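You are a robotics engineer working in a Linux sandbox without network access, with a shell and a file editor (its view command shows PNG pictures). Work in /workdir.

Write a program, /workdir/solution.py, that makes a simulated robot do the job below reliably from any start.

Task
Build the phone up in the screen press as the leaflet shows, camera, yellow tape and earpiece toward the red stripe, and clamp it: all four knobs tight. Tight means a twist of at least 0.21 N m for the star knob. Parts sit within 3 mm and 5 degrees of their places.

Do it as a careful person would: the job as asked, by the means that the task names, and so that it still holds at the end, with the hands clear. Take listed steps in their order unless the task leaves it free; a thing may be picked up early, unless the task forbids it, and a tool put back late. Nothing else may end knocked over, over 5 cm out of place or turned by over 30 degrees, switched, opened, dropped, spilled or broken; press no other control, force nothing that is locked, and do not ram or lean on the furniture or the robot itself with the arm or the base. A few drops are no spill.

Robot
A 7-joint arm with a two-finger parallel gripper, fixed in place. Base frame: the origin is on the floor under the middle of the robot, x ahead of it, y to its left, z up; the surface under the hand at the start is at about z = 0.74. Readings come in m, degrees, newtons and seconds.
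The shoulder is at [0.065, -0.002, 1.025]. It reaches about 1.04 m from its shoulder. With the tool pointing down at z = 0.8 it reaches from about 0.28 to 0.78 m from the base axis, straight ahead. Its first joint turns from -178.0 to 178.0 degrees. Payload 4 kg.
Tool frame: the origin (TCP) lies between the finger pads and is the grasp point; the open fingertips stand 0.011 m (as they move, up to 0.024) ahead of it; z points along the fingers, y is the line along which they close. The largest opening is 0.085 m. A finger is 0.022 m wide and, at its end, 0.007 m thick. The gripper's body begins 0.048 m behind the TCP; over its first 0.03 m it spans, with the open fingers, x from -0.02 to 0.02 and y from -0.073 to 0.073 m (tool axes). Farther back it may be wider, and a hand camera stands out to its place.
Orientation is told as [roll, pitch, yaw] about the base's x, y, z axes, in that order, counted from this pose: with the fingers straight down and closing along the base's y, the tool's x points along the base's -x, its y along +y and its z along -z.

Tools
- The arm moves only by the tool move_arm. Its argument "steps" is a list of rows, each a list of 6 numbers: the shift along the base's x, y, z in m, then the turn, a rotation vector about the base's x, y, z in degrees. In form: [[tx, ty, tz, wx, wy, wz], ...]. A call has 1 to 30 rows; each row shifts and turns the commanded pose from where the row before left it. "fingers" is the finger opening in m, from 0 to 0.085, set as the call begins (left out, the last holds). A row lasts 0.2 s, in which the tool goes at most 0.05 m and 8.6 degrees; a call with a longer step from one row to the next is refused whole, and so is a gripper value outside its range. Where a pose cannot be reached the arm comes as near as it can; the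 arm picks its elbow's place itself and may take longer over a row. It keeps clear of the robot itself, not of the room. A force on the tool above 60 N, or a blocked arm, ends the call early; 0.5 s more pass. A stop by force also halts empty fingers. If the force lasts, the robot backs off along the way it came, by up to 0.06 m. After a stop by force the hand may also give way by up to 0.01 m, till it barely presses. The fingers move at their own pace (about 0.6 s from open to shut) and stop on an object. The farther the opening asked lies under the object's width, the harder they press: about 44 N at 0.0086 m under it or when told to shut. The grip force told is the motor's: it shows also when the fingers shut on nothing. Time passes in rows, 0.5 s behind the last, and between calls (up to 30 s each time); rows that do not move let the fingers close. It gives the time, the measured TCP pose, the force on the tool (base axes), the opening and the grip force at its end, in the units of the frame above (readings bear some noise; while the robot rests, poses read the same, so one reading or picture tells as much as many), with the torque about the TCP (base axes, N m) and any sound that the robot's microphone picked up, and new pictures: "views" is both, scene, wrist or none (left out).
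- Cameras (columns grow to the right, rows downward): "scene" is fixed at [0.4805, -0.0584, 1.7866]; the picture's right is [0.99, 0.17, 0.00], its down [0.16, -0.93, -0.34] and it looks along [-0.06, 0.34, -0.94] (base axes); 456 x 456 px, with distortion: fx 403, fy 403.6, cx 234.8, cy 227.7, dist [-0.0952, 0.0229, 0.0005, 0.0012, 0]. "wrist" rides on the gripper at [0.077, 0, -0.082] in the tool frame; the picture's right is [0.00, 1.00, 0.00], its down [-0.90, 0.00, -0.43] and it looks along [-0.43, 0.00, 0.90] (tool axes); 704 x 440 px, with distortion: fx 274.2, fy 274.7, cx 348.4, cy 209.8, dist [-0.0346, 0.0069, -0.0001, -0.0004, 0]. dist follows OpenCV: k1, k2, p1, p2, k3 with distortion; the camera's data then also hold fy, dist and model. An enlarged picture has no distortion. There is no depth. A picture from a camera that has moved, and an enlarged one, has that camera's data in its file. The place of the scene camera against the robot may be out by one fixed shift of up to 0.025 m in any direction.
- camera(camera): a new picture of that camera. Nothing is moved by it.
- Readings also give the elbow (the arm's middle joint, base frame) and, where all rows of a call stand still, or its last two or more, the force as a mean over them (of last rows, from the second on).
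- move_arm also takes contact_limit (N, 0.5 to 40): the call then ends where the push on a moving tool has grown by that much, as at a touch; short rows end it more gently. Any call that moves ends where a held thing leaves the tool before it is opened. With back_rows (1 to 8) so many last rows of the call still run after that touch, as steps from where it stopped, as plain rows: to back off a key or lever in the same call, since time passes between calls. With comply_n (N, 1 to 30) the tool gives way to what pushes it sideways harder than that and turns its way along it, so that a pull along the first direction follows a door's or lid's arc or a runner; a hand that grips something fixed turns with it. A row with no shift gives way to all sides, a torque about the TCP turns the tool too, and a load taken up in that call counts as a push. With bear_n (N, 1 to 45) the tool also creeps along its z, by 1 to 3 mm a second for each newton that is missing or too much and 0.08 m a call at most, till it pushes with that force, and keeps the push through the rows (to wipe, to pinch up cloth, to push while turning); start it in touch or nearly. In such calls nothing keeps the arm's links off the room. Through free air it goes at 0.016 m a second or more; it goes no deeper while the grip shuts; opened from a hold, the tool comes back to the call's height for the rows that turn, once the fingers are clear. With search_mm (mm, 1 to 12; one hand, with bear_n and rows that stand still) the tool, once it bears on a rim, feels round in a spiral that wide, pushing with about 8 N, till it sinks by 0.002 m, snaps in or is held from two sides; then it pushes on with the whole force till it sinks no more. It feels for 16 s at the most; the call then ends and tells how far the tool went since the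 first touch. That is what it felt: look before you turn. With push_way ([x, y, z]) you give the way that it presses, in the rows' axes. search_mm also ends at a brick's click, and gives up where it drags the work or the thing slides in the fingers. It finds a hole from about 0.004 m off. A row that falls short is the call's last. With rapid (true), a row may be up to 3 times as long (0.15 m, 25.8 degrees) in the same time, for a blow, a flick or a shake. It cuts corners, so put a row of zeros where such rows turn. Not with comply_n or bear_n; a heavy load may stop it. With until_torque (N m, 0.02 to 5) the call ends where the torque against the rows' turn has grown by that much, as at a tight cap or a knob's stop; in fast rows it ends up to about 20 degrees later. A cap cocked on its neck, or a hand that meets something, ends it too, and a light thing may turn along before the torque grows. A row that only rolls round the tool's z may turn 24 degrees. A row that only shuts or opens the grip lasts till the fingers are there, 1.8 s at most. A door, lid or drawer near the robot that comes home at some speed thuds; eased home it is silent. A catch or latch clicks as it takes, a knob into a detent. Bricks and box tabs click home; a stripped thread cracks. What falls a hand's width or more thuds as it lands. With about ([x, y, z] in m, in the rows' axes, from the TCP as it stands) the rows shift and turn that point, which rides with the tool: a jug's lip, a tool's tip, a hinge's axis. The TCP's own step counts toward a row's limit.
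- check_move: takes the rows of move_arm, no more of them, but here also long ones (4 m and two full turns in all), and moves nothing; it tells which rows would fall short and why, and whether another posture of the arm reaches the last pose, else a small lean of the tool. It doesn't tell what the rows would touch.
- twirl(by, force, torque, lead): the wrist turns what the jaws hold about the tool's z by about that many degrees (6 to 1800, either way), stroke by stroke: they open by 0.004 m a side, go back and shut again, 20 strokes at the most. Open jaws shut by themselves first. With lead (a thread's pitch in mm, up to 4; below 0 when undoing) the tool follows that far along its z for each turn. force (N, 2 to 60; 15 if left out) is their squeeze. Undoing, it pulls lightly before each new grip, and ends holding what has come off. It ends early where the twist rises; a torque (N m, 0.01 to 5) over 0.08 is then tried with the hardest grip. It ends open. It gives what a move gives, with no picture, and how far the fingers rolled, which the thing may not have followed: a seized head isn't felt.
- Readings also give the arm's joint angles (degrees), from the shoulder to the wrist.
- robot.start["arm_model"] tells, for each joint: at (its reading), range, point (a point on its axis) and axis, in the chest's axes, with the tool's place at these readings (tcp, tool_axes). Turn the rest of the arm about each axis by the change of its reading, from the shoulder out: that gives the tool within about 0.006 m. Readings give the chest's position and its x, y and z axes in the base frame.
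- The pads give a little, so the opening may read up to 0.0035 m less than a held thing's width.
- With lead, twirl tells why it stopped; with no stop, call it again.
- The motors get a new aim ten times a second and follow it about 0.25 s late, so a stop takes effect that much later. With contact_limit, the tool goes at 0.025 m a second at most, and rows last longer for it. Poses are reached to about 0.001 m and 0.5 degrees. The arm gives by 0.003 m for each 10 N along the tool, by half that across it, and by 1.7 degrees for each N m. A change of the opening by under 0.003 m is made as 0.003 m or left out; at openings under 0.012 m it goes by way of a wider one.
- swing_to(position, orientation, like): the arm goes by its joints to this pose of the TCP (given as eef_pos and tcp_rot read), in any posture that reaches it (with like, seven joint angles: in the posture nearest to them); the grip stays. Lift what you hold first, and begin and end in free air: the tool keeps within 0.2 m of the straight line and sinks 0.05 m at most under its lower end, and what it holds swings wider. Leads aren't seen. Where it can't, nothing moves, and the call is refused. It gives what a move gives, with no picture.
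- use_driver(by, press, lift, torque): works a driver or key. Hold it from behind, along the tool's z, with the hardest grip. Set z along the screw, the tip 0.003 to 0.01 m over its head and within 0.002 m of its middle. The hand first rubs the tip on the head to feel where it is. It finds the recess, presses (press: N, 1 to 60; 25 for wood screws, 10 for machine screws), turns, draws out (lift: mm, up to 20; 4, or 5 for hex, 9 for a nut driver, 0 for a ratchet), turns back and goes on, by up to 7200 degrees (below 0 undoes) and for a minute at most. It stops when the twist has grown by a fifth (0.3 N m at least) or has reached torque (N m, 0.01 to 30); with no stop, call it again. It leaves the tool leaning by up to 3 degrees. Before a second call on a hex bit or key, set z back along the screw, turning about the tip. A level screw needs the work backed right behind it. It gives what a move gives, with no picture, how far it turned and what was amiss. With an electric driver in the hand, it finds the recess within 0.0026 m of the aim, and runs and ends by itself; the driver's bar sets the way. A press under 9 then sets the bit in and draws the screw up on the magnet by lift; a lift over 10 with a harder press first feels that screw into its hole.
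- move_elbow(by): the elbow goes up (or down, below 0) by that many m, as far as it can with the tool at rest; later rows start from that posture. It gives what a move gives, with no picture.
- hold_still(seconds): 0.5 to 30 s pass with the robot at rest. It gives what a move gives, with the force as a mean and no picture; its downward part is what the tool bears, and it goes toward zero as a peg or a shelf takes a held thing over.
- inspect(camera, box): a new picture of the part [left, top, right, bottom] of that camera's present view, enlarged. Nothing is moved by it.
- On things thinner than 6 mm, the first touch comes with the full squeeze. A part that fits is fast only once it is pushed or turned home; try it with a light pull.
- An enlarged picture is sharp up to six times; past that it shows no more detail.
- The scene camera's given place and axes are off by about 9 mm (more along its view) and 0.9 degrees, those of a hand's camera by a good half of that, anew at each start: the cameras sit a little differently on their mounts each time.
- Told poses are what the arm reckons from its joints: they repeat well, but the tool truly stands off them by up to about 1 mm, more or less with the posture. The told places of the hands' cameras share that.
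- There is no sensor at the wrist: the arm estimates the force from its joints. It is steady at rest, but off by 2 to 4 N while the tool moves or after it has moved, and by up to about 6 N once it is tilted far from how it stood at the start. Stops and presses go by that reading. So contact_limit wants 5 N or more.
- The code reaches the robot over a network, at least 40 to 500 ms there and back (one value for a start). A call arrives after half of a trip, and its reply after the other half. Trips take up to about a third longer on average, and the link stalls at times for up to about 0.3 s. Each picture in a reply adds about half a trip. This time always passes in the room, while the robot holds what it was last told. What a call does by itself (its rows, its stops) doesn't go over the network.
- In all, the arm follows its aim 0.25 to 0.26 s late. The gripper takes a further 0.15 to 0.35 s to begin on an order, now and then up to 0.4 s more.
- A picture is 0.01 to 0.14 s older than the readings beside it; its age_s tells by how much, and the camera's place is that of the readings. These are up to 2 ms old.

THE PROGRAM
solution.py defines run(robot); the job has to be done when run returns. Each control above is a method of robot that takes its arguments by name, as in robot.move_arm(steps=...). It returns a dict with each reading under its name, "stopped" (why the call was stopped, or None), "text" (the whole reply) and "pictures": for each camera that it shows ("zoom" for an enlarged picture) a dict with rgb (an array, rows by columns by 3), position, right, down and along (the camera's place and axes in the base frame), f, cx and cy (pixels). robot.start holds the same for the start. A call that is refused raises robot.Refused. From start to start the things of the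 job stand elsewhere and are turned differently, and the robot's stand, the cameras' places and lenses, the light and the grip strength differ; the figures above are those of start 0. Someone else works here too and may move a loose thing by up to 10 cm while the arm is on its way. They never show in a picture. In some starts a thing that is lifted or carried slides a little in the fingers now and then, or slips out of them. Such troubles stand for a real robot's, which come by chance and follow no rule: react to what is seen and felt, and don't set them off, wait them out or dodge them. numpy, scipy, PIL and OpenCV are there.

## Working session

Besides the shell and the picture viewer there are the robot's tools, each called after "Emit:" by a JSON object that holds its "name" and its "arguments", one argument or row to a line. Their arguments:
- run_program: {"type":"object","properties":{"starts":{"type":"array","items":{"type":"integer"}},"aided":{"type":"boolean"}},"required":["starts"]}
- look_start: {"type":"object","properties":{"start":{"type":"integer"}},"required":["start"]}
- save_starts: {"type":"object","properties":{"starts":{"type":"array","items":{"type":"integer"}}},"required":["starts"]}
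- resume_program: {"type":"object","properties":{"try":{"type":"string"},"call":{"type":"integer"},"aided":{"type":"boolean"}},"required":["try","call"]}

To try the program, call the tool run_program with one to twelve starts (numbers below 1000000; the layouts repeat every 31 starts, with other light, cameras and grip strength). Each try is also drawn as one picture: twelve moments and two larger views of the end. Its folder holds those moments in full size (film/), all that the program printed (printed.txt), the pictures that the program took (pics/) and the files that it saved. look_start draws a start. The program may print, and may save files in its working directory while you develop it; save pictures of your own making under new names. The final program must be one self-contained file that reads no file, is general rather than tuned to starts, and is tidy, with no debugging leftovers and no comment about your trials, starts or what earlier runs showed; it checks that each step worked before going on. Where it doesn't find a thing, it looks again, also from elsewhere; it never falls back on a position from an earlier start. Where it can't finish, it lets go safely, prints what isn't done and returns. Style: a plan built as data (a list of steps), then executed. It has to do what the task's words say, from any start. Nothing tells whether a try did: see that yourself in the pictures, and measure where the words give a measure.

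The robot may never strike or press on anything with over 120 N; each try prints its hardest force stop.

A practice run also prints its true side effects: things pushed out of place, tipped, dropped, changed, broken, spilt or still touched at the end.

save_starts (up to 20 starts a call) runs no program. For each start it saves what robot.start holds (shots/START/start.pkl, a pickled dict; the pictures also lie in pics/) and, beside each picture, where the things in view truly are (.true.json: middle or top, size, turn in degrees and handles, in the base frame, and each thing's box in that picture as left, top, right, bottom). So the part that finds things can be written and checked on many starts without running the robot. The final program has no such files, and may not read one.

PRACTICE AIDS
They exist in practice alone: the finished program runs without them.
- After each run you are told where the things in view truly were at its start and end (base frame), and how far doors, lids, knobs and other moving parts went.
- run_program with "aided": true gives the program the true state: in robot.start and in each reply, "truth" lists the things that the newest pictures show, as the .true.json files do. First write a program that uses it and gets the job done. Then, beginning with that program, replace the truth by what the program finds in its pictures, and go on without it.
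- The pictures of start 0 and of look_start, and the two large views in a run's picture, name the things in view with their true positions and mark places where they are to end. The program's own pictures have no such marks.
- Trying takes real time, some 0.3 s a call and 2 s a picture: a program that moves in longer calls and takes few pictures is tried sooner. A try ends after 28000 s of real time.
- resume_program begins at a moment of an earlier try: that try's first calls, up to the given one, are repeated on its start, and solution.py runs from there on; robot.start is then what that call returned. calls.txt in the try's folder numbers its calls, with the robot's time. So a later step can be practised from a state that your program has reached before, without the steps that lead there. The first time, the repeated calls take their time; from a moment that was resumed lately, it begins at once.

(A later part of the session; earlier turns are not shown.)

```bash
cd /workdir && cat src/65_move.py src/70_find.py src/75_choose.py
```

```text
# ---------------------------------------------------------------- getting about and looking

OPEN = 0.085


class Scout:
    """Takes the hand about the bench without touching anything, and measures with its camera."""

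    def __init__(self, robot):
        self.arm = Arm(robot)
        self.bench = Bench(self.arm.chain.shoulder)
        self.held = None

    def outward(self, point):
        return unit((point - self.bench.shoulder) * [1, 1, 0])

    def hull(self):
        """Points on the hand and on what it holds, in the tool's frame."""
        points = [hand_skin(self.arm.opening)]
        if self.held:
            points.append(apply(self.held.T, part_skin(self.held.shape)))
        return np.vstack(points)

    def aloft(self, azimuth, out=0.52):
        """A pose high over the bench, with the wrist in the middle of its range."""
        return pose(turn(Z, azimuth - 90) @ DOWN,
                    self.bench.shoulder * [1, 1, 0] + turn(Z, azimuth) @ [out, 0, self.bench.level + 0.3])

    def travel(self, goal):
        """Swing to a pose, by the lowest route that is clear and passes over any part that is not listed."""
        arm, chain = self.arm, self.arm.chain
        points, obstacles = self.hull(), self.bench.firm() + self.bench.movable()

        def room(T):
            at = apply(T, points)
            return np.array([clearance(at, obstacles), at[:, 2].min() - self.bench.level])

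        ends = [(T, room(T) - 3 * MM) for T in (arm.T, goal)]

        def clear(a, b, widening):
            for T in map(chain.forward, chain.way(a, b, 2.5)):
                needs = [near + widening * apart(T, end)[0] for end, near in ends]
                if (room(T) < np.min(needs + [[14 * MM, 45 * MM]], 0)).any():
                    return False
            return True

        def raised(T, by):
            options = (shifted(T, by * (Z - back * self.outward(T[:3, 3]))) for back in (0, 0.5, 1, 2))
            return next((T for T in options if chain.posture(T) is not None), T)

        routes = [[]]
        for by in (0.03, 0.06, 0.1, 0.15):
            routes += [[raised(goal, by)], [raised(arm.T, by)], [raised(arm.T, by), raised(goal, by)]]
        hubs = [self.aloft(heading(self.outward(T[:3, 3])), 0.45) for T in (arm.T, goal)]
        routes += [hubs, [raised(arm.T, 0.08)] + hubs + [raised(goal, 0.08)]]
        for widening, route in product((np.array([0.3, 0.5]), np.array([0.03, 0.2])), routes):
            postures = [chain.posture(T) for T in route + [goal]]
            if all(q is not None for q in postures) and all(
                    clear(a, b, widening) for a, b in zip([arm.joints] + postures, postures)):
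                for T, joints in zip(route + [goal], postures):
                    if not arm.swing(T, joints):
                        raise Trouble('the arm was stopped on its way')
                return
        raise Blocked('no clear way for the arm')

    def spread(self):
        """Open the hand wide, so that the fingers hide little."""
        if self.arm.opening < OPEN - 5 * MM:
            self.arm.fingers(OPEN)

    def look_at(self, target, distances, earlier=(), leans=(0, 20, 35)):
        """Go where the empty hand sees the target, from another side than the earlier views did."""
        arm, out = self.arm, self.outward(target)
        options = []
        for distance, lean, yaw in product(distances, leans, range(-180, 180, 20)):
            T = arm.looking(target, distance, turn(np.cross(out, Z), lean) @ turn(Z, heading(out) + yaw) @ DOWN)
            joints = arm.chain.posture(T, 2)
            if joints is not None:
                eye = (T @ arm.camera)[:3, 3]
                spread = min([angle(eye - target, view.eye - target) for view in earlier] + [48])
                cost = (np.abs(joints - arm.joints).max() / 25 + abs(lean) / 4 + (distance - distances[0]) * 100
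                        + max(angle(eye - target, Z) - 35, 0) / 2 - spread / 2)
                options.append((cost, len(options), T, eye))
        points, obstacles = np.vstack([hand_skin(0.02), hand_skin(OPEN)]), self.bench.firm() + self.bench.movable()
        tall = placed(LEAFLET, self.bench.fixtures[LEAFLET]) if LEAFLET in self.bench.fixtures else []
        for _, _, T, eye in sorted(options):
            hidden = any(solid.hides(apply(inv(at), eye), apply(inv(at), [target])).any() for solid, at in tall)
            if not hidden and clearance(apply(T, points), obstacles) > 15 * MM:
                self.travel(T)
                return self.spread()
        raise Blocked('no place to look from')

    def sweep(self, out=0.52):
        """Pictures from above, to both sides for as far as the table goes."""
        first, views = 18 * round(heading(self.outward(self.arm.T[:3, 3])) / 18), []
        for step in (18, -18):
            for azimuth in np.arange(first + min(step, 0), np.sign(step) * 91, step):
                self.travel(self.aloft(azimuth, out))
                self.spread()
                views.append(self.arm.picture())
                ahead = apply(flat(*self.bench.shoulder[:2], self.bench.level, azimuth - 8 + step / 2),
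                              [(r, y, 0) for r in np.arange(0.4, 0.8, 0.02) for y in (-0.02, 0, 0.02)])
                seen = views[-1].sample(paints(views[-1])[..., 0], views[-1].project(ahead)[None])
                if seen.mean() < 0.03 and abs(azimuth - first) > 20:
                    break
        return views

    def calibrate(self):
        """Find the camera's true place on the hand, and the press's, from pictures of the press."""
        arm, bench = self.arm, self.bench
        views, found = [], []
        for leans in ((0, 10, 20),) * 4 + ((25, 30, 15),) * 2 + ((-20, -10, 15),):
            self.look_at(bench.press[:3, 3], (0.26, 0.3), views, leans)
            views.append(arm.zoom(apply(bench.press, PRESS.points), 0.02))
            starts = (shifted(bench.press, depth * MM * views[-1].T[:3, 2]) for depth in (-14, -7, 0, 7, 14))
            result = best_of(locate(PRESS, T, views[-1:], 24, belief(T, (15, 15, 8), (1, 1, 3))) for T in starts)
            if result.score > 0.75:
                found.append(match(PRESS, result.T, views[-1], 0.6 * MM))
        if len(found) < 4:
            raise Trouble('the press is not seen well enough')

        def errors(d):
            for view in views:
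                view.T = view.told @ nudged(arm.mount, d[:6])
            press = nudged(bench.press, d[6:])
            level = press[2, :2] / np.radians(0.01)
            return np.r_[np.concatenate([m.errors(press) * m.weights for m in found]) / (0.3 * MM), level,
                         d[:3] / (5 * MM), d[3:6] / np.radians(0.6)]

        d = least_squares(errors, np.zeros(12), loss='soft_l1', x_scale=MM).x
        arm.mount, bench.fixtures[PRESS] = nudged(arm.mount, d[:6]), levelled(nudged(bench.press, d[6:]))
        bench.level = bench.press[2, 3] - PRESS_HEIGHT * MM

    def survey(self):
        """Find the fixtures and the parts."""
        arm, bench, views = self.arm, self.bench, []
        for out in (0.52, 0.62, 0.42):
            views += self.sweep(out)
            bench.outline, bench.fixtures = None, {}
            bench.find_fixtures(views)
            if PRESS in bench.fixtures:
                break
        else:
            raise Trouble('the press is not in sight')
        self.calibrate()
        arm.reconcile()
        for view in views:
            view.T = view.told @ arm.mount
        bench.fixtures = {PRESS: bench.press}
        bench.find_fixtures(views)
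        bench.find_parts(views)


class Finder(Scout):
    """Finds a part and measures how it lies."""

    def close_up(self, thing, border=0.006):
        if thing.shape in SMALL_PARTS:
            return self.arm.zoom(thing.middle + rect(-22, 22, -22, 22, 0), 0)
        return self.arm.zoom(apply(thing.T, thing.shape.points), border)

    def find(self, shape):
        """A loose part of this shape, measured."""
        bench, sweeps = self.bench, [0.52, 0.64, 0.42]
        while True:
            things = [thing for thing in bench.loose if thing.shape is shape]
            if things:
                thing = min(things, key=lambda each: each.doubt + 0.3 * each.tries + gap(each.middle, self.arm.T[:3, 3]) / 4)
                if self.examine(thing):
                    return thing
            elif sweeps:
                views = self.sweep(sweeps.pop(0))
                bench.find_parts(views)
                if shape in SMALL_PARTS:
                    bench.find_strays(shape, views)
            else:
                raise Hopeless('the part is nowhere in sight')

    def examine(self, thing):
        """Measure a part, or else strike it off the list; tells whether it is there."""
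        try:
            if self.examine_small(thing) if thing.shape in SMALL_PARTS else self.examine_flat(thing):
                return True
        except Blocked as trouble:
            print(f'looking for a part: {trouble}')
        if thing in self.bench.loose:
            self.bench.loose.remove(thing)
            self.bench.duds.append((thing.shape, thing.middle))
        return False

    def examine_small(self, thing):
        """Measure a small part and its close neighbours; tells whether it is there."""
        bench, views = self.bench, {thing: []}
        for count in range(1, 5):
            self.look_at(thing.middle, (0.17, 0.21), views[thing])
            if count == 1:
                bench.refresh([self.arm.picture()], thing.middle)
                if thing not in bench.loose:
                    return False
                views.update({other: [] for other in bench.loose if other.rough and gap(other.middle, thing.middle) < 0.05})
            for each in views:
                views[each].append(self.close_up(each))
            if count > 1 and self.identify(thing, views[thing], 0.06 if count < 4 else 0):
                for other in list(views)[1:]:
                    self.identify(other, views[other], 0.03)
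                return True
        return False

    def identify(self, thing, views, lead):
        """Set a small part's pose from its pictures, if they leave no doubt of it."""
        bench, shape = self.bench, thing.shape
        result, ahead = recognise(shape, views, thing.middle, bench.ground, bench.bodies(thing))
        if result.score < 0.6 or ahead < lead:
            return False
        T, rest = result.T, rest_of(shape, result.T)[0]
        if apart(T, rest)[1] < 5:
            foot = lowest(shape, rest)
            rest = shifted(rest, Z * np.clip(bench.ground(foot) - foot[2], -1.5 * MM, 1.5 * MM))
            T = fit(shape, rest, views, (1, 0.5), belief(rest, (2, 2, 0.03), (0.05, 0.05, 5)), bench.bodies(thing), 0.5).T
        thing.T, thing.measured = canonical(shape, T), True
        return True

    def examine_flat(self, thing):
        """Look for a flat part where its colours show and where it was last; tells whether it is there."""
        bench, places = self.bench, [(thing.T, 0.04)]
        self.look_at(thing.middle, (0.22, 0.26))
        found = bench.find_flat(thing.shape, *bench.chart([self.arm.picture()], thing.middle, 0.19), thing)
        if found:
            places.insert(thing.measured, (found.T, 0.02))
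        for number, (place, border) in enumerate(places):
            thing.T, views = place, []
            for count in range(1, 5):
                if number or count > 1:
                    self.look_at(thing.middle, (0.19, 0.23), views)
                views.append(self.close_up(thing, border))
                T = self.place_flat(thing, views, 0.7 if count < 3 else 0.55) if count > 1 else None
                if T is not None:
                    thing.T, thing.measured = self.laid(thing.shape, T, views, bench.bodies(thing)), True
                    return True
        return False

    def place_flat(self, thing, views, needed):
        """A flat part's pose in its pictures, or None. It lies level as a rule, but may have fallen askew."""
        bench, shape, others = self.bench, thing.shape, self.bench.bodies(thing)
        twins = [other.middle for other in bench.built + bench.loose if other.shape is shape and other is not thing]

        def guess(height, yaw):
            return flat(*thing.T[:2, 3], bench.level + height * MM, heading(thing.T[:3, 0]) + yaw)

        def worth(result):
            return result.trust * all(np.linalg.norm(apply(result.T, shape.middle) - twin) > 8 * MM for twin in twins)

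        starts = [guess(height, yaw) for height in (REST_HEIGHT, WOOD_HEIGHT, 0) for yaw in (0, 180)]
        fits = [locate(shape, T, views, 8, belief(T, (6, 6, 3), (3, 3, 6)), others, (-3, 0, 3))
                for T in starts + [thing.T] * thing.measured]
        if max(map(worth, fits)) < 0.72:
            levels = [bench.ground(thing.middle + way) - bench.level for way in circle(0, 0, 40, 0, 8)]
            heights = np.arange(min(levels) / MM, max(levels) / MM + 25, 8)
            fits += hunt(shape, [guess(height, yaw) for height in heights for yaw in range(-24, 25, 3)], views, 30, others)
        best = max(fits, key=worth)
        return best.T if worth(best) > needed else None

    def laid(self, shape, T, views, others):
        """A flat part's pose, made level and set on its support where it is close to that."""
        level = min((self.bench.level + height * MM for height in (REST_HEIGHT, WOOD_HEIGHT, 0)),
                    key=lambda z: abs(z - T[2, 3]))
        if angle(T[:3, 2], Z) > 2 or abs(level - T[2, 3]) > 1.5 * MM:
            return T
        T = flat(*T[:2, 3], level, heading(T[:3, 0]))
        return fit(shape, T, views, (1, 0.5), belief(T, (2, 2, 0.03), (0.02, 0.02, 3)), others, 0.5).T


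# ---------------------------------------------------------------- choosing a grip

APPROACH, STEEPEST = 0.035, 53
WIDE_PLAY, NARROW_PLAY, CLOSE_PLAY = 12 * MM, 6 * MM, 4 * MM


@dataclass
class Move:
    """How a part is picked up, and where it goes: by way of a `gate` to its seat, or down again to be gripped anew."""
    grip: np.ndarray
    width: float
    play: float
    goal: np.ndarray
    gate: np.ndarray = None

    @property
    def final(self):
        return self.gate is not None


def shallow(shape, grip, width):
    """Whether a grip catches so little of a flat part that the fingertips have to bear on what is beside it."""
    return shape in FLAT_PARTS and shape.points[:, 2].max() - apply(grip, fingertip(width) * Z)[2] < 4.5 * MM


def headroom(T, openings, obstacles):
    """How far a tool pose must be raised for the hand to be clear of the obstacles."""
    points = apply(T, np.vstack([hand_skin(opening) for opening in openings]))
    return next((by for by in np.arange(0, 20, 0.5) * MM if clearance(points + by * Z, obstacles, MM) > 0.7 * MM), np.inf)


class Chooser:
    """Chooses the move that takes a measured part nearest to its seat."""

    def __init__(self, chain, bench, thing, step):
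        self.chain, self.bench, self.thing, self.step = chain, bench, thing, step
        self.firm, self.movable = bench.firm(thing), bench.movable(thing)
        self.spots = bench.bare_spots(thing)

    def reached(self, T, way):
        return all(self.chain.posture(shifted(T, share * way), 1) is not None for share in (0, 1))

    @staticmethod
    def swept(T, width, play, way):
        opened = apply(T, hand_skin(width + play))
        return np.vstack([apply(T, hand_skin(width))] + [opened + share * way for share in (0, 0.25, 0.5, 1)])

    def picking(self, grip, width):
        """What it costs to pick the part up by a grip, and how far to open; None if it cannot be done."""
        T = self.thing.T @ grip
        way, options = -APPROACH * T[:3, 2], []
        failed = sum(4 for other in self.bench.failed_grips if np.less(apart(T, other), (0.012, 20)).all())
        if self.reached(T, way):
            for cost, play in enumerate([CLOSE_PLAY] if shallow(self.thing.shape, grip, width) else [WIDE_PLAY, NARROW_PLAY]):
                points = self.swept(T, width, play, way)
                if clearance(points, self.firm, 2 * MM) > 0.9 * MM:
                    crowded = 2 - clearance(points, self.movable, 2 * MM) / MM
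                    options.append((cost / 2 + failed + crowded, play))
                    if crowded < 0.01:
                        break
        return min(options, default=None)

    def gate(self, goal, grip):
        """Where the part waits on its way to a seat, or None. The phone's parts stay low and pass between the studs."""
        shape, press = self.thing.shape, self.bench.press
        if shape not in PHONE_PARTS:
            return shifted(goal, (self.step.entry + 18) * MM * Z)
        near = np.sign(apply(inv(press), self.thing.middle)[0]) * (0.05 + shape.points[:, 0].max())
        for gate in (pose(goal[:3, :3], apply(press, [x, 0, 0.033])) for x in (near, -near)):
            joints = self.chain.posture(gate @ grip, 1)
            if joints is not None and np.abs(joints - self.chain.posture(goal @ grip)).max() < 60:
                return gate

    def seating(self, grip, width):
        """A seat for the part, turned so that the hand can set it in by this grip, and its gate; or None."""
        goals = [place @ flat(0, 0, 0, yaw) for place in self.bench.vacant(self.step) for yaw in self.step.yaws]
        goals = [goal for goal in goals if self.reached(goal @ grip, 0.05 * Z)]
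        for goal in sorted(goals, key=lambda goal: np.abs(self.chain.posture(goal @ grip)[4:7:2]).sum()):
            T, gate = goal @ grip, self.gate(goal, grip)
            if self.thing.shape in FLAT_PARTS:
                free = headroom(T, (width, width + NARROW_PLAY), self.firm) < min(self.step.entry + 9, 15) * MM
            else:
                free = clearance(self.swept(T, width, NARROW_PLAY, 0.03 * Z), self.firm + self.movable, 2 * MM) > 1.2 * MM
            if free and gate is not None:
                return goal, gate

    def resting(self, grip, width, up, height):
        """A pose over a bare spot, with this direction up, that the hand can let the part go in, or None.

        The part lies crosswise to the arm there, since the hand leans best to its sides.
        """
        shape, R = self.thing.shape, aligning(up, Z)
        across = heading(R @ (Z if abs(up[2]) < 0.93 else grip[:3, 2]))
        for spot, side in product(self.spots, (90, -90, 65, -65)):
            turned = turn(Z, heading(spot - self.bench.shoulder) + side - across) @ R
            goal = pose(turned, np.r_[(spot - turned @ shape.middle)[:2], spot[2] + height])
            way = -APPROACH * (goal @ grip)[:3, 2]
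            if self.reached(goal @ grip, way) and clearance(
                    self.swept(goal @ grip, width, NARROW_PLAY, way), self.firm + self.movable, 2 * MM) > 0.9 * MM:
                return goal, None

    def candidates(self, grips):
        """Rows of a cost, a grip's index, the part's direction that is to be up and its height when let go."""
        shape, T = self.thing.shape, self.thing.T
        floor = min(self.bench.ground(self.thing.middle + 0.015 * way) for way in (X, -X, Y, -Y))
        usable = np.flatnonzero((grips.leans(T[2, :3]) < STEEPEST)
                                & (grips.lowest(T[2, :3], NARROW_PLAY) > floor - T[2, 3] + 0.9 * MM))
        grips = grips[usable]
        base = grips.weakness + (grips.leans(T[2, :3]) / 30) ** 2
        final = grips.leans(Z) < self.step.lean
        if shape is KNOB:
            final &= np.linalg.norm(grips.poses[:, :2, 3], axis=1) < 0.5 * MM
        rows = [np.c_[base + (grips.leans(Z) / 15) ** 2, usable, np.zeros((len(usable), 4))][final]]
        now = rest_of(shape, T)[1] if shape in RESTS else 0
        for up, count, tumble, margin in set_downs(shape) if shape in RESTS else ():
            touching = -(shape.points @ up).min()
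            height = np.maximum(touching, 1.5 * MM - grips.lowest(up, NARROW_PLAY))
            fall = (height - touching) / MM
            risk = (tumble / 25) ** 2 + fall / 3 + np.maximum(12 + 2 * fall - margin, 0)
            idle = (count >= now > 0) * (1 + len(self.bench.set_downs))
            cost = base + (grips.leans(up) / 30) ** 2 + risk + 8 * (1 + count + idle)
            for axis, before in self.bench.set_downs:
                cost = cost + 4 * (np.abs(grips.poses[:, :3, 1] @ axis) > 0.9) * (angle(up, before) < 15)
            good = (grips.leans(up) < STEEPEST) & (fall < 6)
            rows.append(np.c_[cost, usable, np.tile(up, (len(usable), 1)), height][good])
        rows = np.vstack(rows)
        return rows[rows[:, 0].argsort()]

    def choose(self):
        """The best move, or None if the part cannot be gripped where it lies."""
        grips, picks, misses = grips_of(self.thing.shape), {}, Counter()
        least, best = np.inf, None
        for cost, k, *up, height in self.candidates(grips):
            k, final = int(k), not any(up)
            if cost >= least or (best and len(picks) > 2500):
                break
            if k not in picks:
                picks[k] = self.picking(grips.poses[k], grips.widths[k])
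            if picks[k] and cost + picks[k][0] < least and misses[k] < 6:
                grip, width = grips.poses[k], grips.widths[k]
                end = self.seating(grip, width) if final else self.resting(grip, width, np.array(up), height)
                misses[k] += not end
                if end:
                    least, best = cost + picks[k][0], Move(grip, width, picks[k][1], *end)
        return best
```

```bash
cd /workdir && cat src/80_work.py src/90_run.py
```

```text
# ---------------------------------------------------------------- picking up and setting in

SQUEEZE, YIELD, FREE_TWIST = 9 * MM, 0.3 * MM, 0.08


@dataclass
class Held:
    """A part in the fingers: its pose in the tool's frame, and the tool's pose where it was picked up."""
    thing: Thing
    T: np.ndarray
    width: float
    source: np.ndarray

    @property
    def shape(self):
        return self.thing.shape


class Handler(Finder):
    """Picks parts up and puts them down."""

    def pick(self, thing, move):
        """Grip a measured part and lift it."""
        arm, bench, shape = self.arm, self.bench, thing.shape
        arm.fingers(move.width + move.play)
        self.travel(thing.T @ move.grip @ pose(p=-APPROACH * Z))
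        prior = belief(thing.T, (2, 2, 0.03), (0.03, 0.03, 0.03 if shape is SPACER else 2))
        result = locate(shape, thing.T, [self.close_up(thing)], 4, prior, bench.bodies(thing))
        if result.score < 0.4 or apart(result.T, thing.T)[0] > 3 * MM:
            thing.measured = False
            raise Trouble('the part is not where it was')
        thing.T = result.T
        T = thing.T @ move.grip
        arm.line(T @ pose(p=-10 * MM * Z), 0.01, contact_limit=10)
        arm.line(T, 2 * MM, contact_limit=8)
        if apart(arm.T, T)[0] > 2 * MM:
            arm.line(T @ pose(p=-APPROACH * Z))
            raise Trouble('the fingers met something on their way to the part')
        if shallow(shape, move.grip, move.width):
            arm.shift(-3.5 * MM * Z, 0.5 * MM, contact_limit=5)
        arm.fingers(move.width - SQUEEZE)
        off = difference(inv(arm.T) @ thing.T, inv(move.grip)) * [1, 0, 1, 0, 1, 0]
        self.held = Held(thing, nudged(inv(move.grip), off), move.width, arm.T)
        bench.loose.remove(thing)
        self.regard(True)
        if not arm.shift(0.012 * Z, 0.004, contact_limit=20):
            raise Trouble('the part is stuck')
        arm.shift(0.018 * Z, 0.01)
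        thing.tries = 0

    def regard(self, fresh=False):
        """Measure how the part sits in the fingers.

        One picture shows well where a part is across the line of sight, but poorly how far off
        it is. So its height is taken as it was, unless it has slid, and then it has slid downward.
        """
        arm, held = self.arm, self.held
        if abs(arm.opening - held.width + 1.5 * MM) > 3.5 * MM:
            raise Slip('the part is not in the fingers')
        arm.rest()
        shape, large = SQUASHED_PAD if held.shape is PAD else held.shape, held.shape in FLAT_PARTS
        views, others = [arm.zoom(apply(arm.T @ held.T, shape.points), 0.012)], self.bench.bodies()
        T, across = arm.T @ held.T, arm.T[:3, 1]
        ahead = unit(np.cross(across, Z))
        axes = np.column_stack([ahead, across, np.cross(ahead, across)])

        def near(start, spread, prior):
            prior, yaws = (spinning(prior), SPINS[KNOB] - 30) if shape is KNOB else (prior, (0,))
            return locate(shape, start, views, spread, prior, others, yaws, axes.T[:2])

        result = near(T, 4, belief(T, (3, 1, 0.03), (0.15, 0.1, 1) if large else (0.3, 0.7, 0.7), axes))
        moved = not fresh and abs((result.T - T)[:3, 3] @ ahead) > 1 * MM
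        if moved or result.score < 0.6:
            prior = belief(T, (2 if large else 0.3, 1, 5), (1, 15, 2), axes)
            starts = [nudged(T, np.r_[axes[:, 2] * sunk * MM, across * np.radians(tip)])
                      for sunk in (0, -4, -8, 4) for tip in (0, -7, 7)]
            slid = best_of(near(start, 6, prior) for start in starts)
            if slid.score > result.score + (-0.1 if moved else 0.15):
                result = slid
        if result.score < 0.3:
            raise Trouble('the part does not sit in the fingers as it should')
        held.T = inv(arm.T) @ result.T
        return result

    def let_go(self, way=None):
        arm, held = self.arm, self.held
        held.thing.T, self.held = arm.T @ held.T, None
        arm.fingers(max(held.width + NARROW_PLAY, arm.opening))
        arm.shift(-APPROACH * arm.T[:3, 2] if way is None else way, 0.008)

    def lay_down(self, T):
        """Lower the hand to a pose, or till the part touches, and leave the part there to be measured anew."""
        arm, thing = self.arm, self.held.thing
        arm.line(shifted(T, 9 * MM * Z), 0.005, contact_limit=10)
        arm.line(T, 1 * MM, contact_limit=5)
        self.let_go()
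        if thing.shape in SMALL_PARTS:
            thing.T, thing.measured, thing.doubt = pose(p=thing.middle), False, -1.0
        self.bench.loose.append(thing)

    def set_down(self, goal):
        """Put the held part on a bare spot."""
        self.travel(shifted(goal @ inv(self.held.T), 0.02 * Z))
        self.regard()
        self.lay_down(goal @ inv(self.held.T))

    def put_back(self):
        """Return the held part to where it was picked up."""
        arm, source = self.arm, self.held.source
        arm.shift(Z * max(self.bench.level + 0.115 - arm.T[2, 3], 0), 0.01)
        self.travel(shifted(source, 0.03 * Z))
        self.lay_down(source)

    def drag(self, thing, way, spin=0.0):
        """Press on a part with the shut fingers and draw it along."""
        arm, obstacles = self.arm, self.bench.firm(thing)
        top = np.r_[thing.middle[:2], apply(thing.T, thing.shape.points)[:, 2].max()]
        if thing.shape in FLAT_PARTS:
            top = apply(thing.T, thing.shape.middle * [1, 1, 2])
        out, options = self.outward(top), []
        for lean, yaw, ahead in product((0, 15, -15, 30), range(0, 360, 30), (0, 6 * MM)):
            R = turn(np.cross(out, Z), lean) @ turn(Z, yaw + heading(self.bench.press[:3, 0])) @ DOWN
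            T = pose(R, top + ahead * unit(way) - R[:, 2] * fingertip(0) + Z * 8 * MM * abs(np.sin(np.radians(lean))))
            stops = [shifted(T, by) for by in (0.05 * Z, 0 * Z, way / 2, way)]
            postures = [arm.chain.posture(stop, 1) for stop in stops]
            if all(joints is not None for joints in postures):
                room = clearance(np.vstack([apply(stop, hand_skin(0)) for stop in stops]), obstacles, 4 * MM)
                cost = (ahead / 6 - room) / MM + abs(lean) / 15 + np.abs(postures[0] - arm.joints).max() / 200
                options += [(cost, len(options), T)] * bool(room > 0)
        if not options:
            raise Trouble('the hand has no room at the part')
        T = min(options)[2]
        arm.fingers(0)
        self.travel(shifted(T, 0.05 * Z))
        arm.line(shifted(T, 4 * MM * Z), 0.01, contact_limit=8)
        arm.line(shifted(T, -6 * MM * Z), 1 * MM, contact_limit=5)
        end = nudged(arm.aim, np.r_[way, 0, 0, np.radians(spin)])
        arm.rows(rows_between(arm.aim, end, np.linalg.norm(way) / 14, 1) + [REST] * 2, bear_n=6)
        arm.shift(0.05 * Z, 0.008)

    def dislodge(self, thing):
        """Draw a part that cannot be gripped to a better place."""
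        way = self.bench.way_out(thing)
        self.drag(thing, way)
        self.bench.loose.remove(thing)
        thing.T = shifted(thing.T, way)
        self.look_after(thing)

    def look_after(self, thing):
        """Look where a part has got to that has left the fingers."""
        bench, place = self.bench, apply(thing.T, thing.shape.middle)
        if thing.shape in FLAT_PARTS:
            thing.T, thing.measured, thing.doubt = flat(*place[:2], bench.ground(place), heading(thing.T[:3, 0])), False, -1.0
            bench.loose.append(thing)
        else:
            self.look_at(np.r_[place[:2], bench.level], (0.28, 0.24))
            views = [self.arm.picture()]
            bench.refresh(views, place, 0.22)
            bench.find_strays(thing.shape, views)


# ---------------------------------------------------------------- setting parts in

class Worker(Handler):
    """Does the steps of the plan."""

    def sight(self, guide):
        """The pose of the press or of a part built in, as the camera sees it from here."""
        view = self.arm.zoom(apply(guide.T, guide.shape.points))
        others = [(solid, thing.T) for thing in self.bench.built if thing is not guide for solid in thing.solids]
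        others += placed(self.held.shape, self.arm.T @ self.held.T) if self.held else []
        result = fit(guide.shape, guide.T, [view], (2.5, 1.5, 0.8, 0.5),
                     belief(guide.T, (1, 1, 0.2), (0.05, 0.05, 0.3)), others)
        return result.T if result.score > 0.5 else guide.T

    def bring(self, move):
        """Carry the held part over its seat."""
        self.travel(move.gate @ inv(self.held.T))
        if self.held.shape in PHONE_PARTS:
            self.regard()
            self.arm.line(shifted(move.goal, Z * (move.gate - move.goal)[2, 3]) @ inv(self.held.T), 0.015)

    def line_up(self, step, goal):
        """Hold the part right over its seat; tells the tool's pose at the seat and how high it must stay over that."""
        arm, bench, held, guide = self.arm, self.bench, self.held, self.bench.guide(step)
        for count in range(6):
            self.regard()
            goal = step.nearest(goal, arm.T @ held.T)
            T = self.sight(guide) @ inv(guide.T) @ goal @ inv(held.T)
            drop = step.thread * MM
            if held.shape in FLAT_PARTS:
                drop = headroom(T, (arm.opening, held.width + NARROW_PLAY), bench.firm())
            if drop == np.inf:
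                raise Trouble('the hand has no room at the seat')
            over = shifted(T, max((step.entry + 3.5) * MM, drop) * Z)
            if count and arm.misses(over) < (0.4 + 0.1 * count) * step.margin * MM and abs((over - arm.T)[2, 3]) < 1.5 * MM:
                break
            arm.settle(over, 0.35 * step.margin * MM)
        return T, drop

    def lower(self, level, push):
        """Sink to a level in short steps, giving way to a sloping rim; tells how far over it the hand was held up."""
        arm, give = self.arm, push * YIELD
        while True:
            lag = arm.T[:3, 3] - arm.aim[:3, 3]
            left = arm.aim[2, 3] - level + give
            if lag[2] > max(give, 2 * MM):
                arm.rest()
                lag = arm.T[:3, 3] - arm.aim[:3, 3]
            if lag[2] > max(give, 2 * MM) or left < 1 * MM:
                return arm.T[2, 3] - level
            aside = lag * [1, 1, 0] * (lag[2] > 1.2 * MM)
            if not arm.shift(aside - min(left, 2.5 * MM) * Z, 1.3 * MM):
                return arm.T[2, 3] - level

    def set_in(self, step, goal):
        """Lower the held part into its seat and let it go."""
        arm, held = self.arm, self.held
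        for _ in range(4):
            T, drop = self.line_up(step, goal)
            level, allowed = T[2, 3] + drop, max(0.4 * (step.entry * MM - drop), 2.5 * MM)
            push = step.push if drop <= step.thread * MM else 0
            if self.lower(level, push) > allowed and held.shape not in PHONE_PARTS:
                arm.rows([REST] * 3, bear_n=10, search_mm=3)
                self.lower(level, push)
            self.regard()
            if (arm.T @ held.T - goal)[2, 3] - drop < allowed:
                break
            arm.shift(Z * (T[2, 3] + (step.entry + 8) * MM - arm.aim[2, 3]), 0.004)
        else:
            raise Trouble('the part does not go into its seat')
        if step.thread:
            self.twirl(step.thread / 2 / LEAD * 360, FREE_TWIST)
        self.let_go(0.04 * Z)

    def twirl(self, degrees, torque):
        """Screw a knob down; tells whether the twist rose to the torque, and how far the fingers rolled."""
        arm, rolled = self.arm, 0.0
        for _ in range(4):
            reading = arm.note(arm.robot.twirl(by=float(min(degrees - rolled, 1800)), force=15, torque=torque, lead=LEAD))
            arm.aim = arm.T
            rolled += abs(reading.get('fingers rolled', degrees))
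            if reading['stopped'] or rolled > degrees - 100:
                break
        return 'twist' in str(reading['stopped']), rolled

    def measure(self, thing, step, goal, views):
        """The fit of a part that was let go over its seat. A flat part may ride on a rim."""
        shape = thing.shape
        starts = [goal] if shape is not KNOB else [shifted(goal, lift * MM * Z) for lift in (1, 4, 7)]
        for way in np.r_[goal[:3, :2].T, -goal[:3, :2].T] if shape in PHONE_PARTS else ():
            slope = step.entry * MM / np.ptp(apply(goal, shape.points) @ way)
            starts.append(nudged(goal, np.r_[way * 2 * MM + Z * step.entry * MM / 2, np.cross(way, Z) * slope]))
        prior = belief(goal, (3, 3, 3), (5, 5, 60 if shape is KNOB else 3))
        others, yaws = self.bench.bodies(thing), SPINS[KNOB] if shape is KNOB else (0,)
        return max((locate(shape, T, views, 2.5, prior, others, yaws) for T in starts), key=lambda result: result.trust)

    def inspect(self, thing, step, goal):
        """Look at a part from a few sides; tells whether it sits in its seat, or None if it is not seen there."""
        bench, shape, views = self.bench, thing.shape, []
        for count in range(1, 5):
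            if count > 1:
                self.look_at(apply(goal, shape.middle), (0.19, 0.23), views)
            press = self.sight(Thing(PRESS, bench.press))
            views.append(self.arm.zoom(apply(goal, shape.points), 0.012))
            views[-1].T = bench.press @ inv(press) @ views[-1].T
            if count > 1:
                result = self.measure(thing, step, goal, views)
                if result.trust > 0.5 and step.holds(goal, result.T):
                    thing.T = shifted(step.nearest(goal, result.T), (result.T - goal)[:3, 3] * [1, 1, shape is KNOB])
                    return True
                if result.trust > 0.5 and count > 2:
                    thing.T = result.T
                    return False

    def check(self, thing, step, goal):
        """See to it that a part sits in its seat, and list it as built in."""
        bench, thing.T = self.bench, goal
        bench.built.append(thing)
        seated = self.inspect(thing, step, goal)
        for _ in range(4):
            if seated is False and step.thread and gap(thing.T[:3, 3], goal[:3, 3]) < 3 * MM:
                self.turn_knob(thing, 720, FREE_TWIST)
                seated = self.inspect(thing, step, goal)
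        if seated:
            return bench.set_downs.clear()
        bench.built.remove(thing)
        if seated is None:
            self.look_after(thing)
        else:
            bench.loose.append(thing)
        raise Trouble('the part does not sit in its seat')

    def coax(self, thing, step, goal):
        """Draw a flat part that rides on a rim into its seat."""
        if not step.holds(goal, thing.T):
            d = difference(goal, thing.T)
            self.drag(thing, (d[:3] + unit(d[:3] * [1, 1, 0]) * 1.5 * MM) * [1, 1, 0], np.degrees(d[5]))
        self.bench.loose.remove(thing)
        self.check(thing, step, goal)

    def carry(self, thing, step, move):
        """Make a move, and see where the part ends."""
        self.bench.failed_grips.append(thing.T @ move.grip)
        try:
            self.pick(thing, move)
            if move.final:
                self.bring(move)
                self.set_in(step, move.goal)
            else:
                self.bench.set_downs.append((move.grip[:3, 1], move.goal[2, :3]))
                self.set_down(step.nearest(move.goal, move.goal @ move.grip @ self.held.T))
        except Slip:
            if self.held:
                self.let_go(0.05 * Z)
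            if not move.final or gap(thing.T[:3, 3], move.goal[:3, 3]) > 0.015:
                self.look_after(thing)
                raise
        self.bench.failed_grips.pop()
        if move.final:
            self.check(thing, step, move.goal)

    def advance(self, step):
        """Take one part of a step to its seat, or to where it can be gripped better."""
        thing = self.find(step.shape)
        thing.tries += 1
        if thing.tries > 12:
            raise Hopeless('the part cannot be got hold of')
        goal = step.nearest(self.bench.vacant(step)[0], thing.T)
        slides = thing.shape is not PAD and thing.tries < 6 and np.less(apart(thing.T, goal), (0.045, 20)).all()
        if thing.shape in PHONE_PARTS and (slides or step.holds(goal, thing.T)):
            return self.coax(thing, step, goal)
        move = Chooser(self.arm.chain, self.bench, thing, step).choose()
        return self.carry(thing, step, move) if move else self.dislodge(thing)

    def free_hand(self):
        if self.held:
            thing = self.held.thing
            try:
                self.put_back()
            except Slip:
                self.let_go(0.05 * Z)
                self.look_after(thing)

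    def fit_parts(self, step):
        for _ in range(8 + 8 * len(step.seats)):
            try:
                self.free_hand()
                self.advance(step)
            except Hopeless:
                raise
            except Trouble as trouble:
                print(f'{step.name}: {trouble}; trying again')
            if not self.bench.vacant(step):
                return
        raise Trouble('too many tries')

    def turn_knob(self, knob, degrees, torque):
        """Turn a knob that sits on its stud; tells whether it held against the torque."""
        arm = self.arm
        T = pose(turn(Z, heading(self.outward(knob.middle)) - 90) @ DOWN, apply(knob.T, [0, 0, 5 * MM + fingertip(0.0285)]))
        arm.fingers(0.042)
        self.travel(shifted(T, 0.03 * Z))
        arm.line(T, 0.005, contact_limit=10)
        if apart(arm.T, T)[0] > 3 * MM:
            arm.shift(0.03 * Z)
            raise Trouble('the fingers met something on their way to the knob')
        held, rolled = self.twirl(degrees, torque)
        left = knob.T[2, 3] - (self.bench.press @ KNOBS.seats[0])[2, 3]
        knob.T = shifted(knob.T, -Z * min(rolled / 360 * LEAD * MM, left))
        arm.shift(0.03 * Z, 0.01)
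        return held and rolled < 35

    def clamp(self, step):
        bench = self.bench
        seats = [bench.press @ step.knobs.seats[k] for k in (0, 2, 1, 3)]
        knobs = [min(bench.built, key=lambda thing: (thing.shape is not KNOB, apart(thing.T, T)[0])) for T in seats]
        for torque in step.torques:
            turns = [step.turn + max((knob.T - T)[2, 3] / MM - 0.8, 0) / LEAD * 360 for knob, T in zip(knobs, seats)]
            try:
                if all([self.turn_knob(knob, degrees, torque) for knob, degrees in zip(knobs, turns)]):
                    break
            except Trouble as trouble:
                print(f'{step.name}: {trouble}; trying again')
        else:
            raise Trouble('the knobs do not get tight')
        if not all(self.inspect(knob, replace(step.knobs, thread=0), T) for knob, T in zip(knobs, seats)):
            raise Trouble('a knob is tight, but not seen to bear on its spacer')

    def do(self, step):
        {Surveying: self.take_stock, Fitting: self.fit_parts, Clamping: self.clamp}[type(step)](step)

    def take_stock(self, step):
        for left in range(step.tries - 1, -1, -1):
            try:
                return self.survey()
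            except Trouble as trouble:
                if not left:
                    raise
                print(f'{step.name}: {trouble}; trying again')

    def retire(self):
        """Put down what is held and take the hand clear."""
        try:
            self.free_hand()
            self.travel(self.aloft(heading(self.outward(self.arm.T[:3, 3])), 0.45))
        except Trouble as trouble:
            print(f'going clear: {trouble}')
            if self.held:
                self.lay_down(shifted(self.arm.T, Z * (self.bench.level + 0.03 - self.arm.T[2, 3])))
            self.arm.shift(0.08 * Z, 0.01, contact_limit=10)


def run(robot):
    worker, steps = Worker(robot), list(PLAN)
    try:
        while steps:
            worker.do(steps[0])
            print('done:', steps.pop(0).name)
    except (Trouble, robot.Refused) as trouble:
        print(f'stopped: {trouble}')
        print('not done:', ', '.join(step.name for step in steps))
    worker.retire()
```

```bash
cd /workdir/dev && ls && cat build.sh rec.py t4.py t9.py off.py viz.py mem.py ed.py dg.sh
```

```text
_sol.py
_state.py
b1.py
b2.py
base.py
build.sh
bundle.py
c1.py
c2.py
dg.sh
e1.py
e2.py
e3.py
e4.py
e40.py
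e41.py
e5.py
e6.py
e7.py
ed.py
grip1.py
grip2.py
h1.py
h2.py
leaf1.png
leaf2.png
leaf3.png
m.png
m1.png
m2.png
meas1.py
meas2.py
meas3.py
meas4.py
meas5.py
meas6.py
mem.py
mkres.py
mont.py
mount0.pkl
o1.py
o10.py
o11.py
o12.py
o13.py
o2.py
o3.py
o4.py
o5.py
o6.py
o7.py
o8.py
o9.py
off.py
p1.py
p2.py
r1.py
r2.py
r3.py
r4.py
r5.py
r6.py
r7.py
r8.py
rd.py
rec.py
scenes_a.png
scenes_b.png
scenes_c.png
t1.py
t10.py
t11.py
t2.py
t3.py
t4.py
t5.py
t6.py
t7.py
t8.py
t9.py
v1.py
v2.py
v3.py
viz.py
wr_a.png
#!/bin/bash
cd /workdir; cat src/*.py "$@" > solution.py; python3 -m py_compile solution.py && wc -l solution.py
import pickle,time as _time,os as _os
LOG=[]
TAG=['']
NAMES={id(v):k for k,v in list(globals().items()) if isinstance(v,Shape)}
np.set_printoptions(suppress=True,precision=2,linewidth=170)
def show(T): return '%s yaw %.1f tilt %.1f'%(np.round(T[:3,3]*1000,1),heading(T[:3,0]),angle(T[:3,2],Z))
def sd(A,B):
    d=difference(inv(B)@A,np.eye(4)); return '%s %s'%(np.round(d[:3]*1000,2),np.round(np.degrees(d[3:]),1))
def dump_bench(b):
    th=lambda t:(NAMES[id(t.shape)],t.T,t.measured)
    return dict(level=b.level,outline=b.outline,fixtures={NAMES[id(k)]:v for k,v in b.fixtures.items()},loose=[th(t) for t in b.loose],built=[th(t) for t in b.built],spots=b.spots)
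def save(**extra):
    pickle.dump(LOG,open('log.pkl','wb')); pickle.dump(dict(extra,reads=READS,start=W[0].arm.robot.start),open('extra.pkl','wb'))
W=[None]
_view=Arm.view
def _logged(self,picture):
    v=_view(self,picture); w=W[0]; ok,enc=cv2.imencode('.png',picture['rgb'])
    LOG.append(dict(pic=dict(picture,rgb=None),png=enc,T=self.T,opening=self.opening,mount=self.mount,tag=TAG[0],t=self.reading['t'],call=CALLS[0],
                    bench=w and dict(dump_bench(w.bench),spots=None),held=w and w.held and (NAMES[id(w.held.shape)],w.held.T)))
    v.n=len(LOG)-1; return v
Arm.view=_logged
CALLS=[0]
READS=[]
class Spy:
    def __init__(s,r): s.r=r; s.start=r.start; s.Refused=r.Refused; s.truth=None
    def __getattr__(s,n):
        def call(**k):
            try: o=getattr(s.r,n)(**k)
            except s.Refused as e: print('   REFUSED',n,e); raise
            finally: CALLS[0]+=1
            READS.append((CALLS[0],n,k,{a:b for a,b in o.items() if a!='pictures'}))
            if o.get('truth'): s.truth=o['truth']
            if n=='twirl' or o.get('stopped') or k.get('bear_n') or 'sound' in o:
                print('   #%d'%CALLS[0],n,{a:b for a,b in k.items() if a not in ('steps','position','orientation','like')},'->',o.get('stopped'),np.array(o['eef_pos'])*1e3,'F',o['wrist_force'],'M',o['wrist_torque'],'op %.1f'%(o['opening']*1e3),o.get('sound',''),{a:b for a,b in o.items() if a in ('fingers rolled','strokes')} or '')
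            return o
        return call
def _wrap(cls,name,after=None):
    f=getattr(cls,name)
    def g(self,*a,**k):
        old=TAG[0]; TAG[0]=name; pre=(W[0].held.T.copy() if W[0].held else None)
        try: r=f(self,*a,**k)
        finally: TAG[0]=old
        if after: print(' %s #%d p%d'%(name,CALLS[0],len(LOG)-1),after(self,a,r,pre))
        return r
    setattr(cls,name,g)
LAST=[None]
_fit=fit
def fit(*a,**k):
    LAST[0]=_fit(*a,**k); return LAST[0]
def _nm(t): return NAMES[id(t.shape)]
_wrap(Worker,'sweep'); _wrap(Worker,'calibrate',lambda s,a,r,p:show(s.bench.press))
_wrap(Worker,'examine_small',lambda s,a,r,p:'%s %s %s'%(_nm(a[0]),r,show(a[0].T)))
_wrap(Worker,'examine_flat',lambda s,a,r,p:'%s %s %s %.2f'%(_nm(a[0]),r,show(a[0].T),LAST[0].score))
_wrap(Chooser,'choose',lambda s,a,m,p:'none' if not m else 'w%.0f+%.0f %.0f>%.0f %s'%(m.width*1e3,m.play*1e3,angle((s.thing.T@m.grip)[:3,2],-Z),angle((m.goal@m.grip)[:3,2],-Z),'seat' if m.final else 'down '+show(m.goal)))
_wrap(Worker,'pick',lambda s,a,r,p:'op %.1f grip %.0f'%(s.arm.opening*1e3,s.arm.reading['gripper_force']))
def _rg(s,a,r,p):
    d=np.r_[(apply(s.held.T,s.held.shape.middle)-apply(p,s.held.shape.middle))*1e3,np.degrees(difference(s.held.T,p)[3:])]
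    return '%s%.2f %s'%('SLID ' if abs(d[2])>0.8 or abs(d[4])>2 else '',r.score,d)
_wrap(Worker,'regard',_rg)
_wrap(Worker,'sight',lambda s,a,r,p:'%.2f %s'%(LAST[0].score,sd(r,a[0].T)))
_wrap(Worker,'measure',lambda s,a,r,p:'%.2f high %.1f %s'%(r.score,(apply(r.T,a[0].shape.points)[:,2]-apply(a[2],a[0].shape.points)[:,2]).max()*1e3,sd(r.T,a[2])))
_wrap(Worker,'inspect',lambda s,a,r,p:'%s'%r)
_wrap(Worker,'coax',lambda s,a,r,p:''); _wrap(Worker,'dislodge',lambda s,a,r,p:''); _wrap(Worker,'put_back',lambda s,a,r,p:''); _wrap(Worker,'look_after',lambda s,a,r,p:'')
_wrap(Arm,'settle',lambda s,a,r,p:'%.2f'%(s.misses(a[0])*1e3))
_let=Worker.let_go
def _let_go(self,*a,**k):
    print(' let_go #%d'%CALLS[0],show(inv(self.bench.press)@self.arm.T@self.held.T),'F',self.arm.force); return _let(self,*a,**k)
Worker.let_go=_let_go
_wrap(Worker,'lower',lambda s,a,r,p:'short %.1f lag %s F %s'%(r*1e3,(s.arm.T[:3,3]-s.arm.aim[:3,3])*1e3,s.arm.force))


_run=run
_W=Worker.__init__
def _init(self,robot):
    _W(self,robot); W[0]=self
Worker.__init__=_init
def run(robot):
    t0=_time.time()
    try:
        _run(Spy(robot))
    except Exception:
        import traceback; print('CRASH',traceback.format_exc())
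    finally:
        w=W[0]
        print('t',w.arm.reading['t'],'real',_time.time()-t0,'cpu',_time.process_time())
        save(bench=dump_bench(w.bench),mount=w.arm.mount,offset=w.arm.offset,camera=w.arm.camera)
        print('\n'*3000)

# stress: the harness itself lets parts go on the way, or sets them in off their seat
RNG=[None]; SEEN=Counter(); P_DROP,P_OFF=0.12,0.45
def _rng(w):
    if RNG[0] is None: RNG[0]=np.random.default_rng(int(abs(w.bench.press[0,3])*1e7)%100000+SEED)
    return RNG[0]
_bring=Worker.bring
def bring(self,move):
    r=_rng(self); sh=self.held.shape; SEEN[sh]+=1
    if SEEN[sh,'d']<1 and r.random()<(P_DROP if sh in SMALL_PARTS else 0.5):
        SEEN[sh,'d']+=1; u=r.uniform(0,1.1 if sh in PHONE_PARTS else 1.0)
        G=move.gate@inv(self.held.T)
        if u>1:
            self.travel(G); H=shifted(move.goal,Z*(move.gate-move.goal)[2,3])@inv(self.held.T)
            self.arm.line(nudged(G,difference(H,G)*(u-1)*2),0.015)
        else:
            T=nudged(self.arm.T,difference(G,self.arm.T)*u)
            pts=self.hull(); obs=self.bench.firm()+self.bench.movable()
            while clearance(apply(T,pts),obs)<0.008: T=shifted(T,0.005*Z)
            if self.arm.chain.posture(T) is None: return _bring(self,move)
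            self.travel(T)
        print('STRESS drop',NAMES[id(sh)],'#%d'%CALLS[0],'u %.2f'%u,show(inv(self.bench.press)@self.arm.T@self.held.T))
        self.arm.rows([REST]*3,fingers=min(self.held.width+0.008,0.085)); self.arm.rows([REST],fingers=max(self.held.width-SQUEEZE,0))
        raise Slip('stress')
    return _bring(self,move)
Worker.bring=bring
_set_in=Worker.set_in
def set_in(self,step,goal):
    r=_rng(self); sh=self.held.shape
    if sh in PHONE_PARTS and not SEEN[sh,'o'] and r.random()<P_OFF:
        SEEN[sh,'o']+=1; a=r.uniform(0,360); d=r.uniform(2,3.5)*MM
        T,drop=self.line_up(step,goal); by=turn(Z,a)@X*d
        self.arm.shift(by); print('STRESS off',NAMES[id(sh)],'#%d'%CALLS[0],goal[:3,:3].T@by*1e3)
        return self.let_go(0.04*Z)
    return _set_in(self,step,goal)
Worker.set_in=set_in
SEED=1
import sys,time; sys.path.insert(0,'/workdir/dev')
from viz import *
S=load('89'); np.set_printoptions(suppress=True,precision=1,linewidth=170)
nm=lambda sh:[n for n in dir(S) if getattr(S,n) is sh][0]
def get(r): return run_of(sorted(glob.glob('/workdir/runs/%s*'%r))[0])
class Rob:
    def __init__(s,start): s.start=start
def worker(L,E,k):
    w=S.Worker(Rob(E['start'])); b=bench_of(S,L[k]['bench']); b.shoulder=w.bench.shoulder; b.spots=E['bench']['spots']; w.bench=b
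    a=w.arm; a.mount,a.offset,a.camera=E['mount'],E['offset'],E['camera']
    return w
def at_call(w,E,c):
    o=[r for r in E['reads'] if r[0]<=c][-1][3]; w.arm.note(dict(o,stopped=None)); w.arm.aim=w.arm.T
def show(T): return '%s yaw %.1f tilt %.1f'%(np.round(T[:3,3]*1000,1),S.heading(T[:3,0]),S.angle(T[:3,2],S.Z))
def step_of(sh): return [s for s in S.PLAN if getattr(s,'shape',None) is sh][0]
import cv2,numpy as np,pickle,glob,os,sys
sys.path.insert(0,'/workdir/dev')
from mont import mont
def load(upto='99'):
    src=''.join(open(f).read() for f in sorted(glob.glob('/workdir/src/*.py')) if os.path.basename(f)[:2]<=upto)
    open('/workdir/dev/_sol.py','w').write(src)
    import importlib,_sol; importlib.reload(_sol); return _sol
def overlay(S,view,items,others=(),gamma=0.7,reach=None):
    im=np.ascontiguousarray((255*(view.rgb/255.)**gamma).astype('u1'))
    for shape,T in items:
        p,px,n,t=S.edges_in_view(shape,T,view,others)
        for a,b in zip(px,n):
            cv2.circle(im,tuple(np.int32(a*16)),14,(0,255,0),-1,cv2.LINE_AA,4)
        if reach:
            m=S.match(shape,T,view,reach*1e-3,others); e=m.errors(T)*m.scale
            for a,b,k,w in zip(px,n,e,m.weights):
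                if w<0.15: cv2.circle(im,tuple(np.int32(a*16)),24,(255,0,255),-1,cv2.LINE_AA,4)
                else: cv2.line(im,tuple(np.int32(a*16)),tuple(np.int32((a-b*k)*16)),(255,0,0),1,cv2.LINE_AA,4)
    return im
def rectify(S,view,T,x0,x1,y0,y1,z,res=8,grid=10):
    xs=np.arange(x0,x1,1/res); ys=np.arange(y1,y0,-1/res); A,B=np.meshgrid(xs,ys)
    im=view.sample(view.rgb,view.project(S.apply(T,np.stack([A,B,0*A+z],-1)*1e-3)))
    im=np.ascontiguousarray((255*(im/255.)**0.7).astype('u1'))
    if grid:
        for g in range(int(np.ceil(x0/grid))*grid,int(x1),grid):
            u=int(round((g-x0)*res)); im[::4,u]=(255,255,0); cv2.putText(im,str(g),(u+1,10),0,.35,(255,0,0))
        for g in range(int(np.ceil(y0/grid))*grid,int(y1),grid):
            u=min(int(round((y1-g)*res)),len(ys)-1); im[u,::4]=(255,255,0); cv2.putText(im,str(g),(0,u-1),0,.35,(255,0,0))
    return im
def views_of(S,L,mount=None):
    for l in L:
        if l['pic']['rgb'] is None: l['pic']['rgb']=cv2.imdecode(l['png'],1)
    return [S.View(l['pic'],l['mount'] if mount is None else mount,[(h,l['T']) for h in S.hand_solids(l['opening'])]) for l in L]
def bench_of(S,d):
    b=S.Bench(np.array([.06,0,1.025])); b.level,b.outline=d['level'],d['outline']
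    b.fixtures={getattr(S,k):v for k,v in d['fixtures'].items()}
    b.loose=[S.Thing(getattr(S,k),T,m) for k,T,m in d['loose']]; b.built=[S.Thing(getattr(S,k),T,m) for k,T,m in d['built']]
    return b
def run_of(f): return pickle.load(open(f+'/log.pkl','rb')),pickle.load(open(f+'/extra.pkl','rb'))
COL=np.array([(0,140,120),(200,150,90),(0,0,255),(255,255,0),(255,0,0),(128,128,128),(127,127,127),(-128,-128,-128),(120,-100,120)],float)
def paint(S,ch): return np.ascontiguousarray(np.clip(np.dstack([ch.shares[p] for p in S.PAINTS])@COL,0,255).astype('u1')[::-1])
import sys; sys.path.insert(0,'dev')
from off import *
import resource,gc
def rss(s):
rss('import')
L,E=get('040_start19'); 
k=next(i for i,l in enumerate(L) if l['tag']=='examine_small'); keep=L[:k+4]; 
w=worker(L,E,k); del L; gc.collect(); rss('loaded')
b=w.bench; views=views_of(S,[l for l in keep if l['tag']=='sweep']); print(len(views)); press=b.press
b.outline,b.fixtures=None,{}
b.find_fixtures(views); rss('fixtures')
cv=views_of(S,[l for l in keep if l['tag']=='calibrate'])
for v in cv:
    for depth in (-7,0):
        T=S.shifted(press,depth*1e-3*v.T[:3,2]); S.locate(S.PRESS,T,[v],24,S.belief(T,(15,15,8),(1,1,3)))
rss('calibrate'); del cv,v; gc.collect(); rss('freed')
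b.fixtures={S.PRESS:press}; b.find_fixtures(views); rss('fixtures2'); b.find_parts(views); rss('parts')
print([(nm(t.shape),np.round(t.middle*1e3)[:2]) for t in b.loose])
del views; gc.collect(); rss('freed')
th=[t for t in b.loose if t.shape is S.STOP][0]
vs=views_of(S,keep[k+1:k+3]); w2=keep[k+1]
th.T=S.pose(p=vs[0].on_level([vs[0].size/2],0.752)[0]); print(w.identify(th,vs,0)); rss('identify')
m=S.Chooser(w.arm.chain,b,th,step_of(S.STOP)).choose(); rss('choose')
def sub(f,a,b,n=1):
    f='/workdir/src/'+f if not f.startswith(('/','dev')) else f
    s=open(f).read(); assert s.count(a)>=1,(f,a); assert n==0 or s.count(a)==n,(f,a,s.count(a)); open(f,'w').write(s.replace(a,b))
def between(f,a,b,new):
    f='/workdir/src/'+f if not f.startswith(('/','dev')) else f
    s=open(f).read(); assert s.count(a)==1,(f,a,s.count(a)); i=s.index(a); j=s.index(b,i+1) if b else len(s); open(f,'w').write(s[:i]+new+s[j:])
#!/bin/bash
for r in /workdir/runs/$1*; do echo "## $(basename $r)"; grep -v '^$' $r/printed.txt | grep -E "${2:-^[a-zA-Z]|^=|SLID|inspect .*(False|None)|coax|look_after|put_back|REFUSED}" | cut -c1-${3:-170}; done
```

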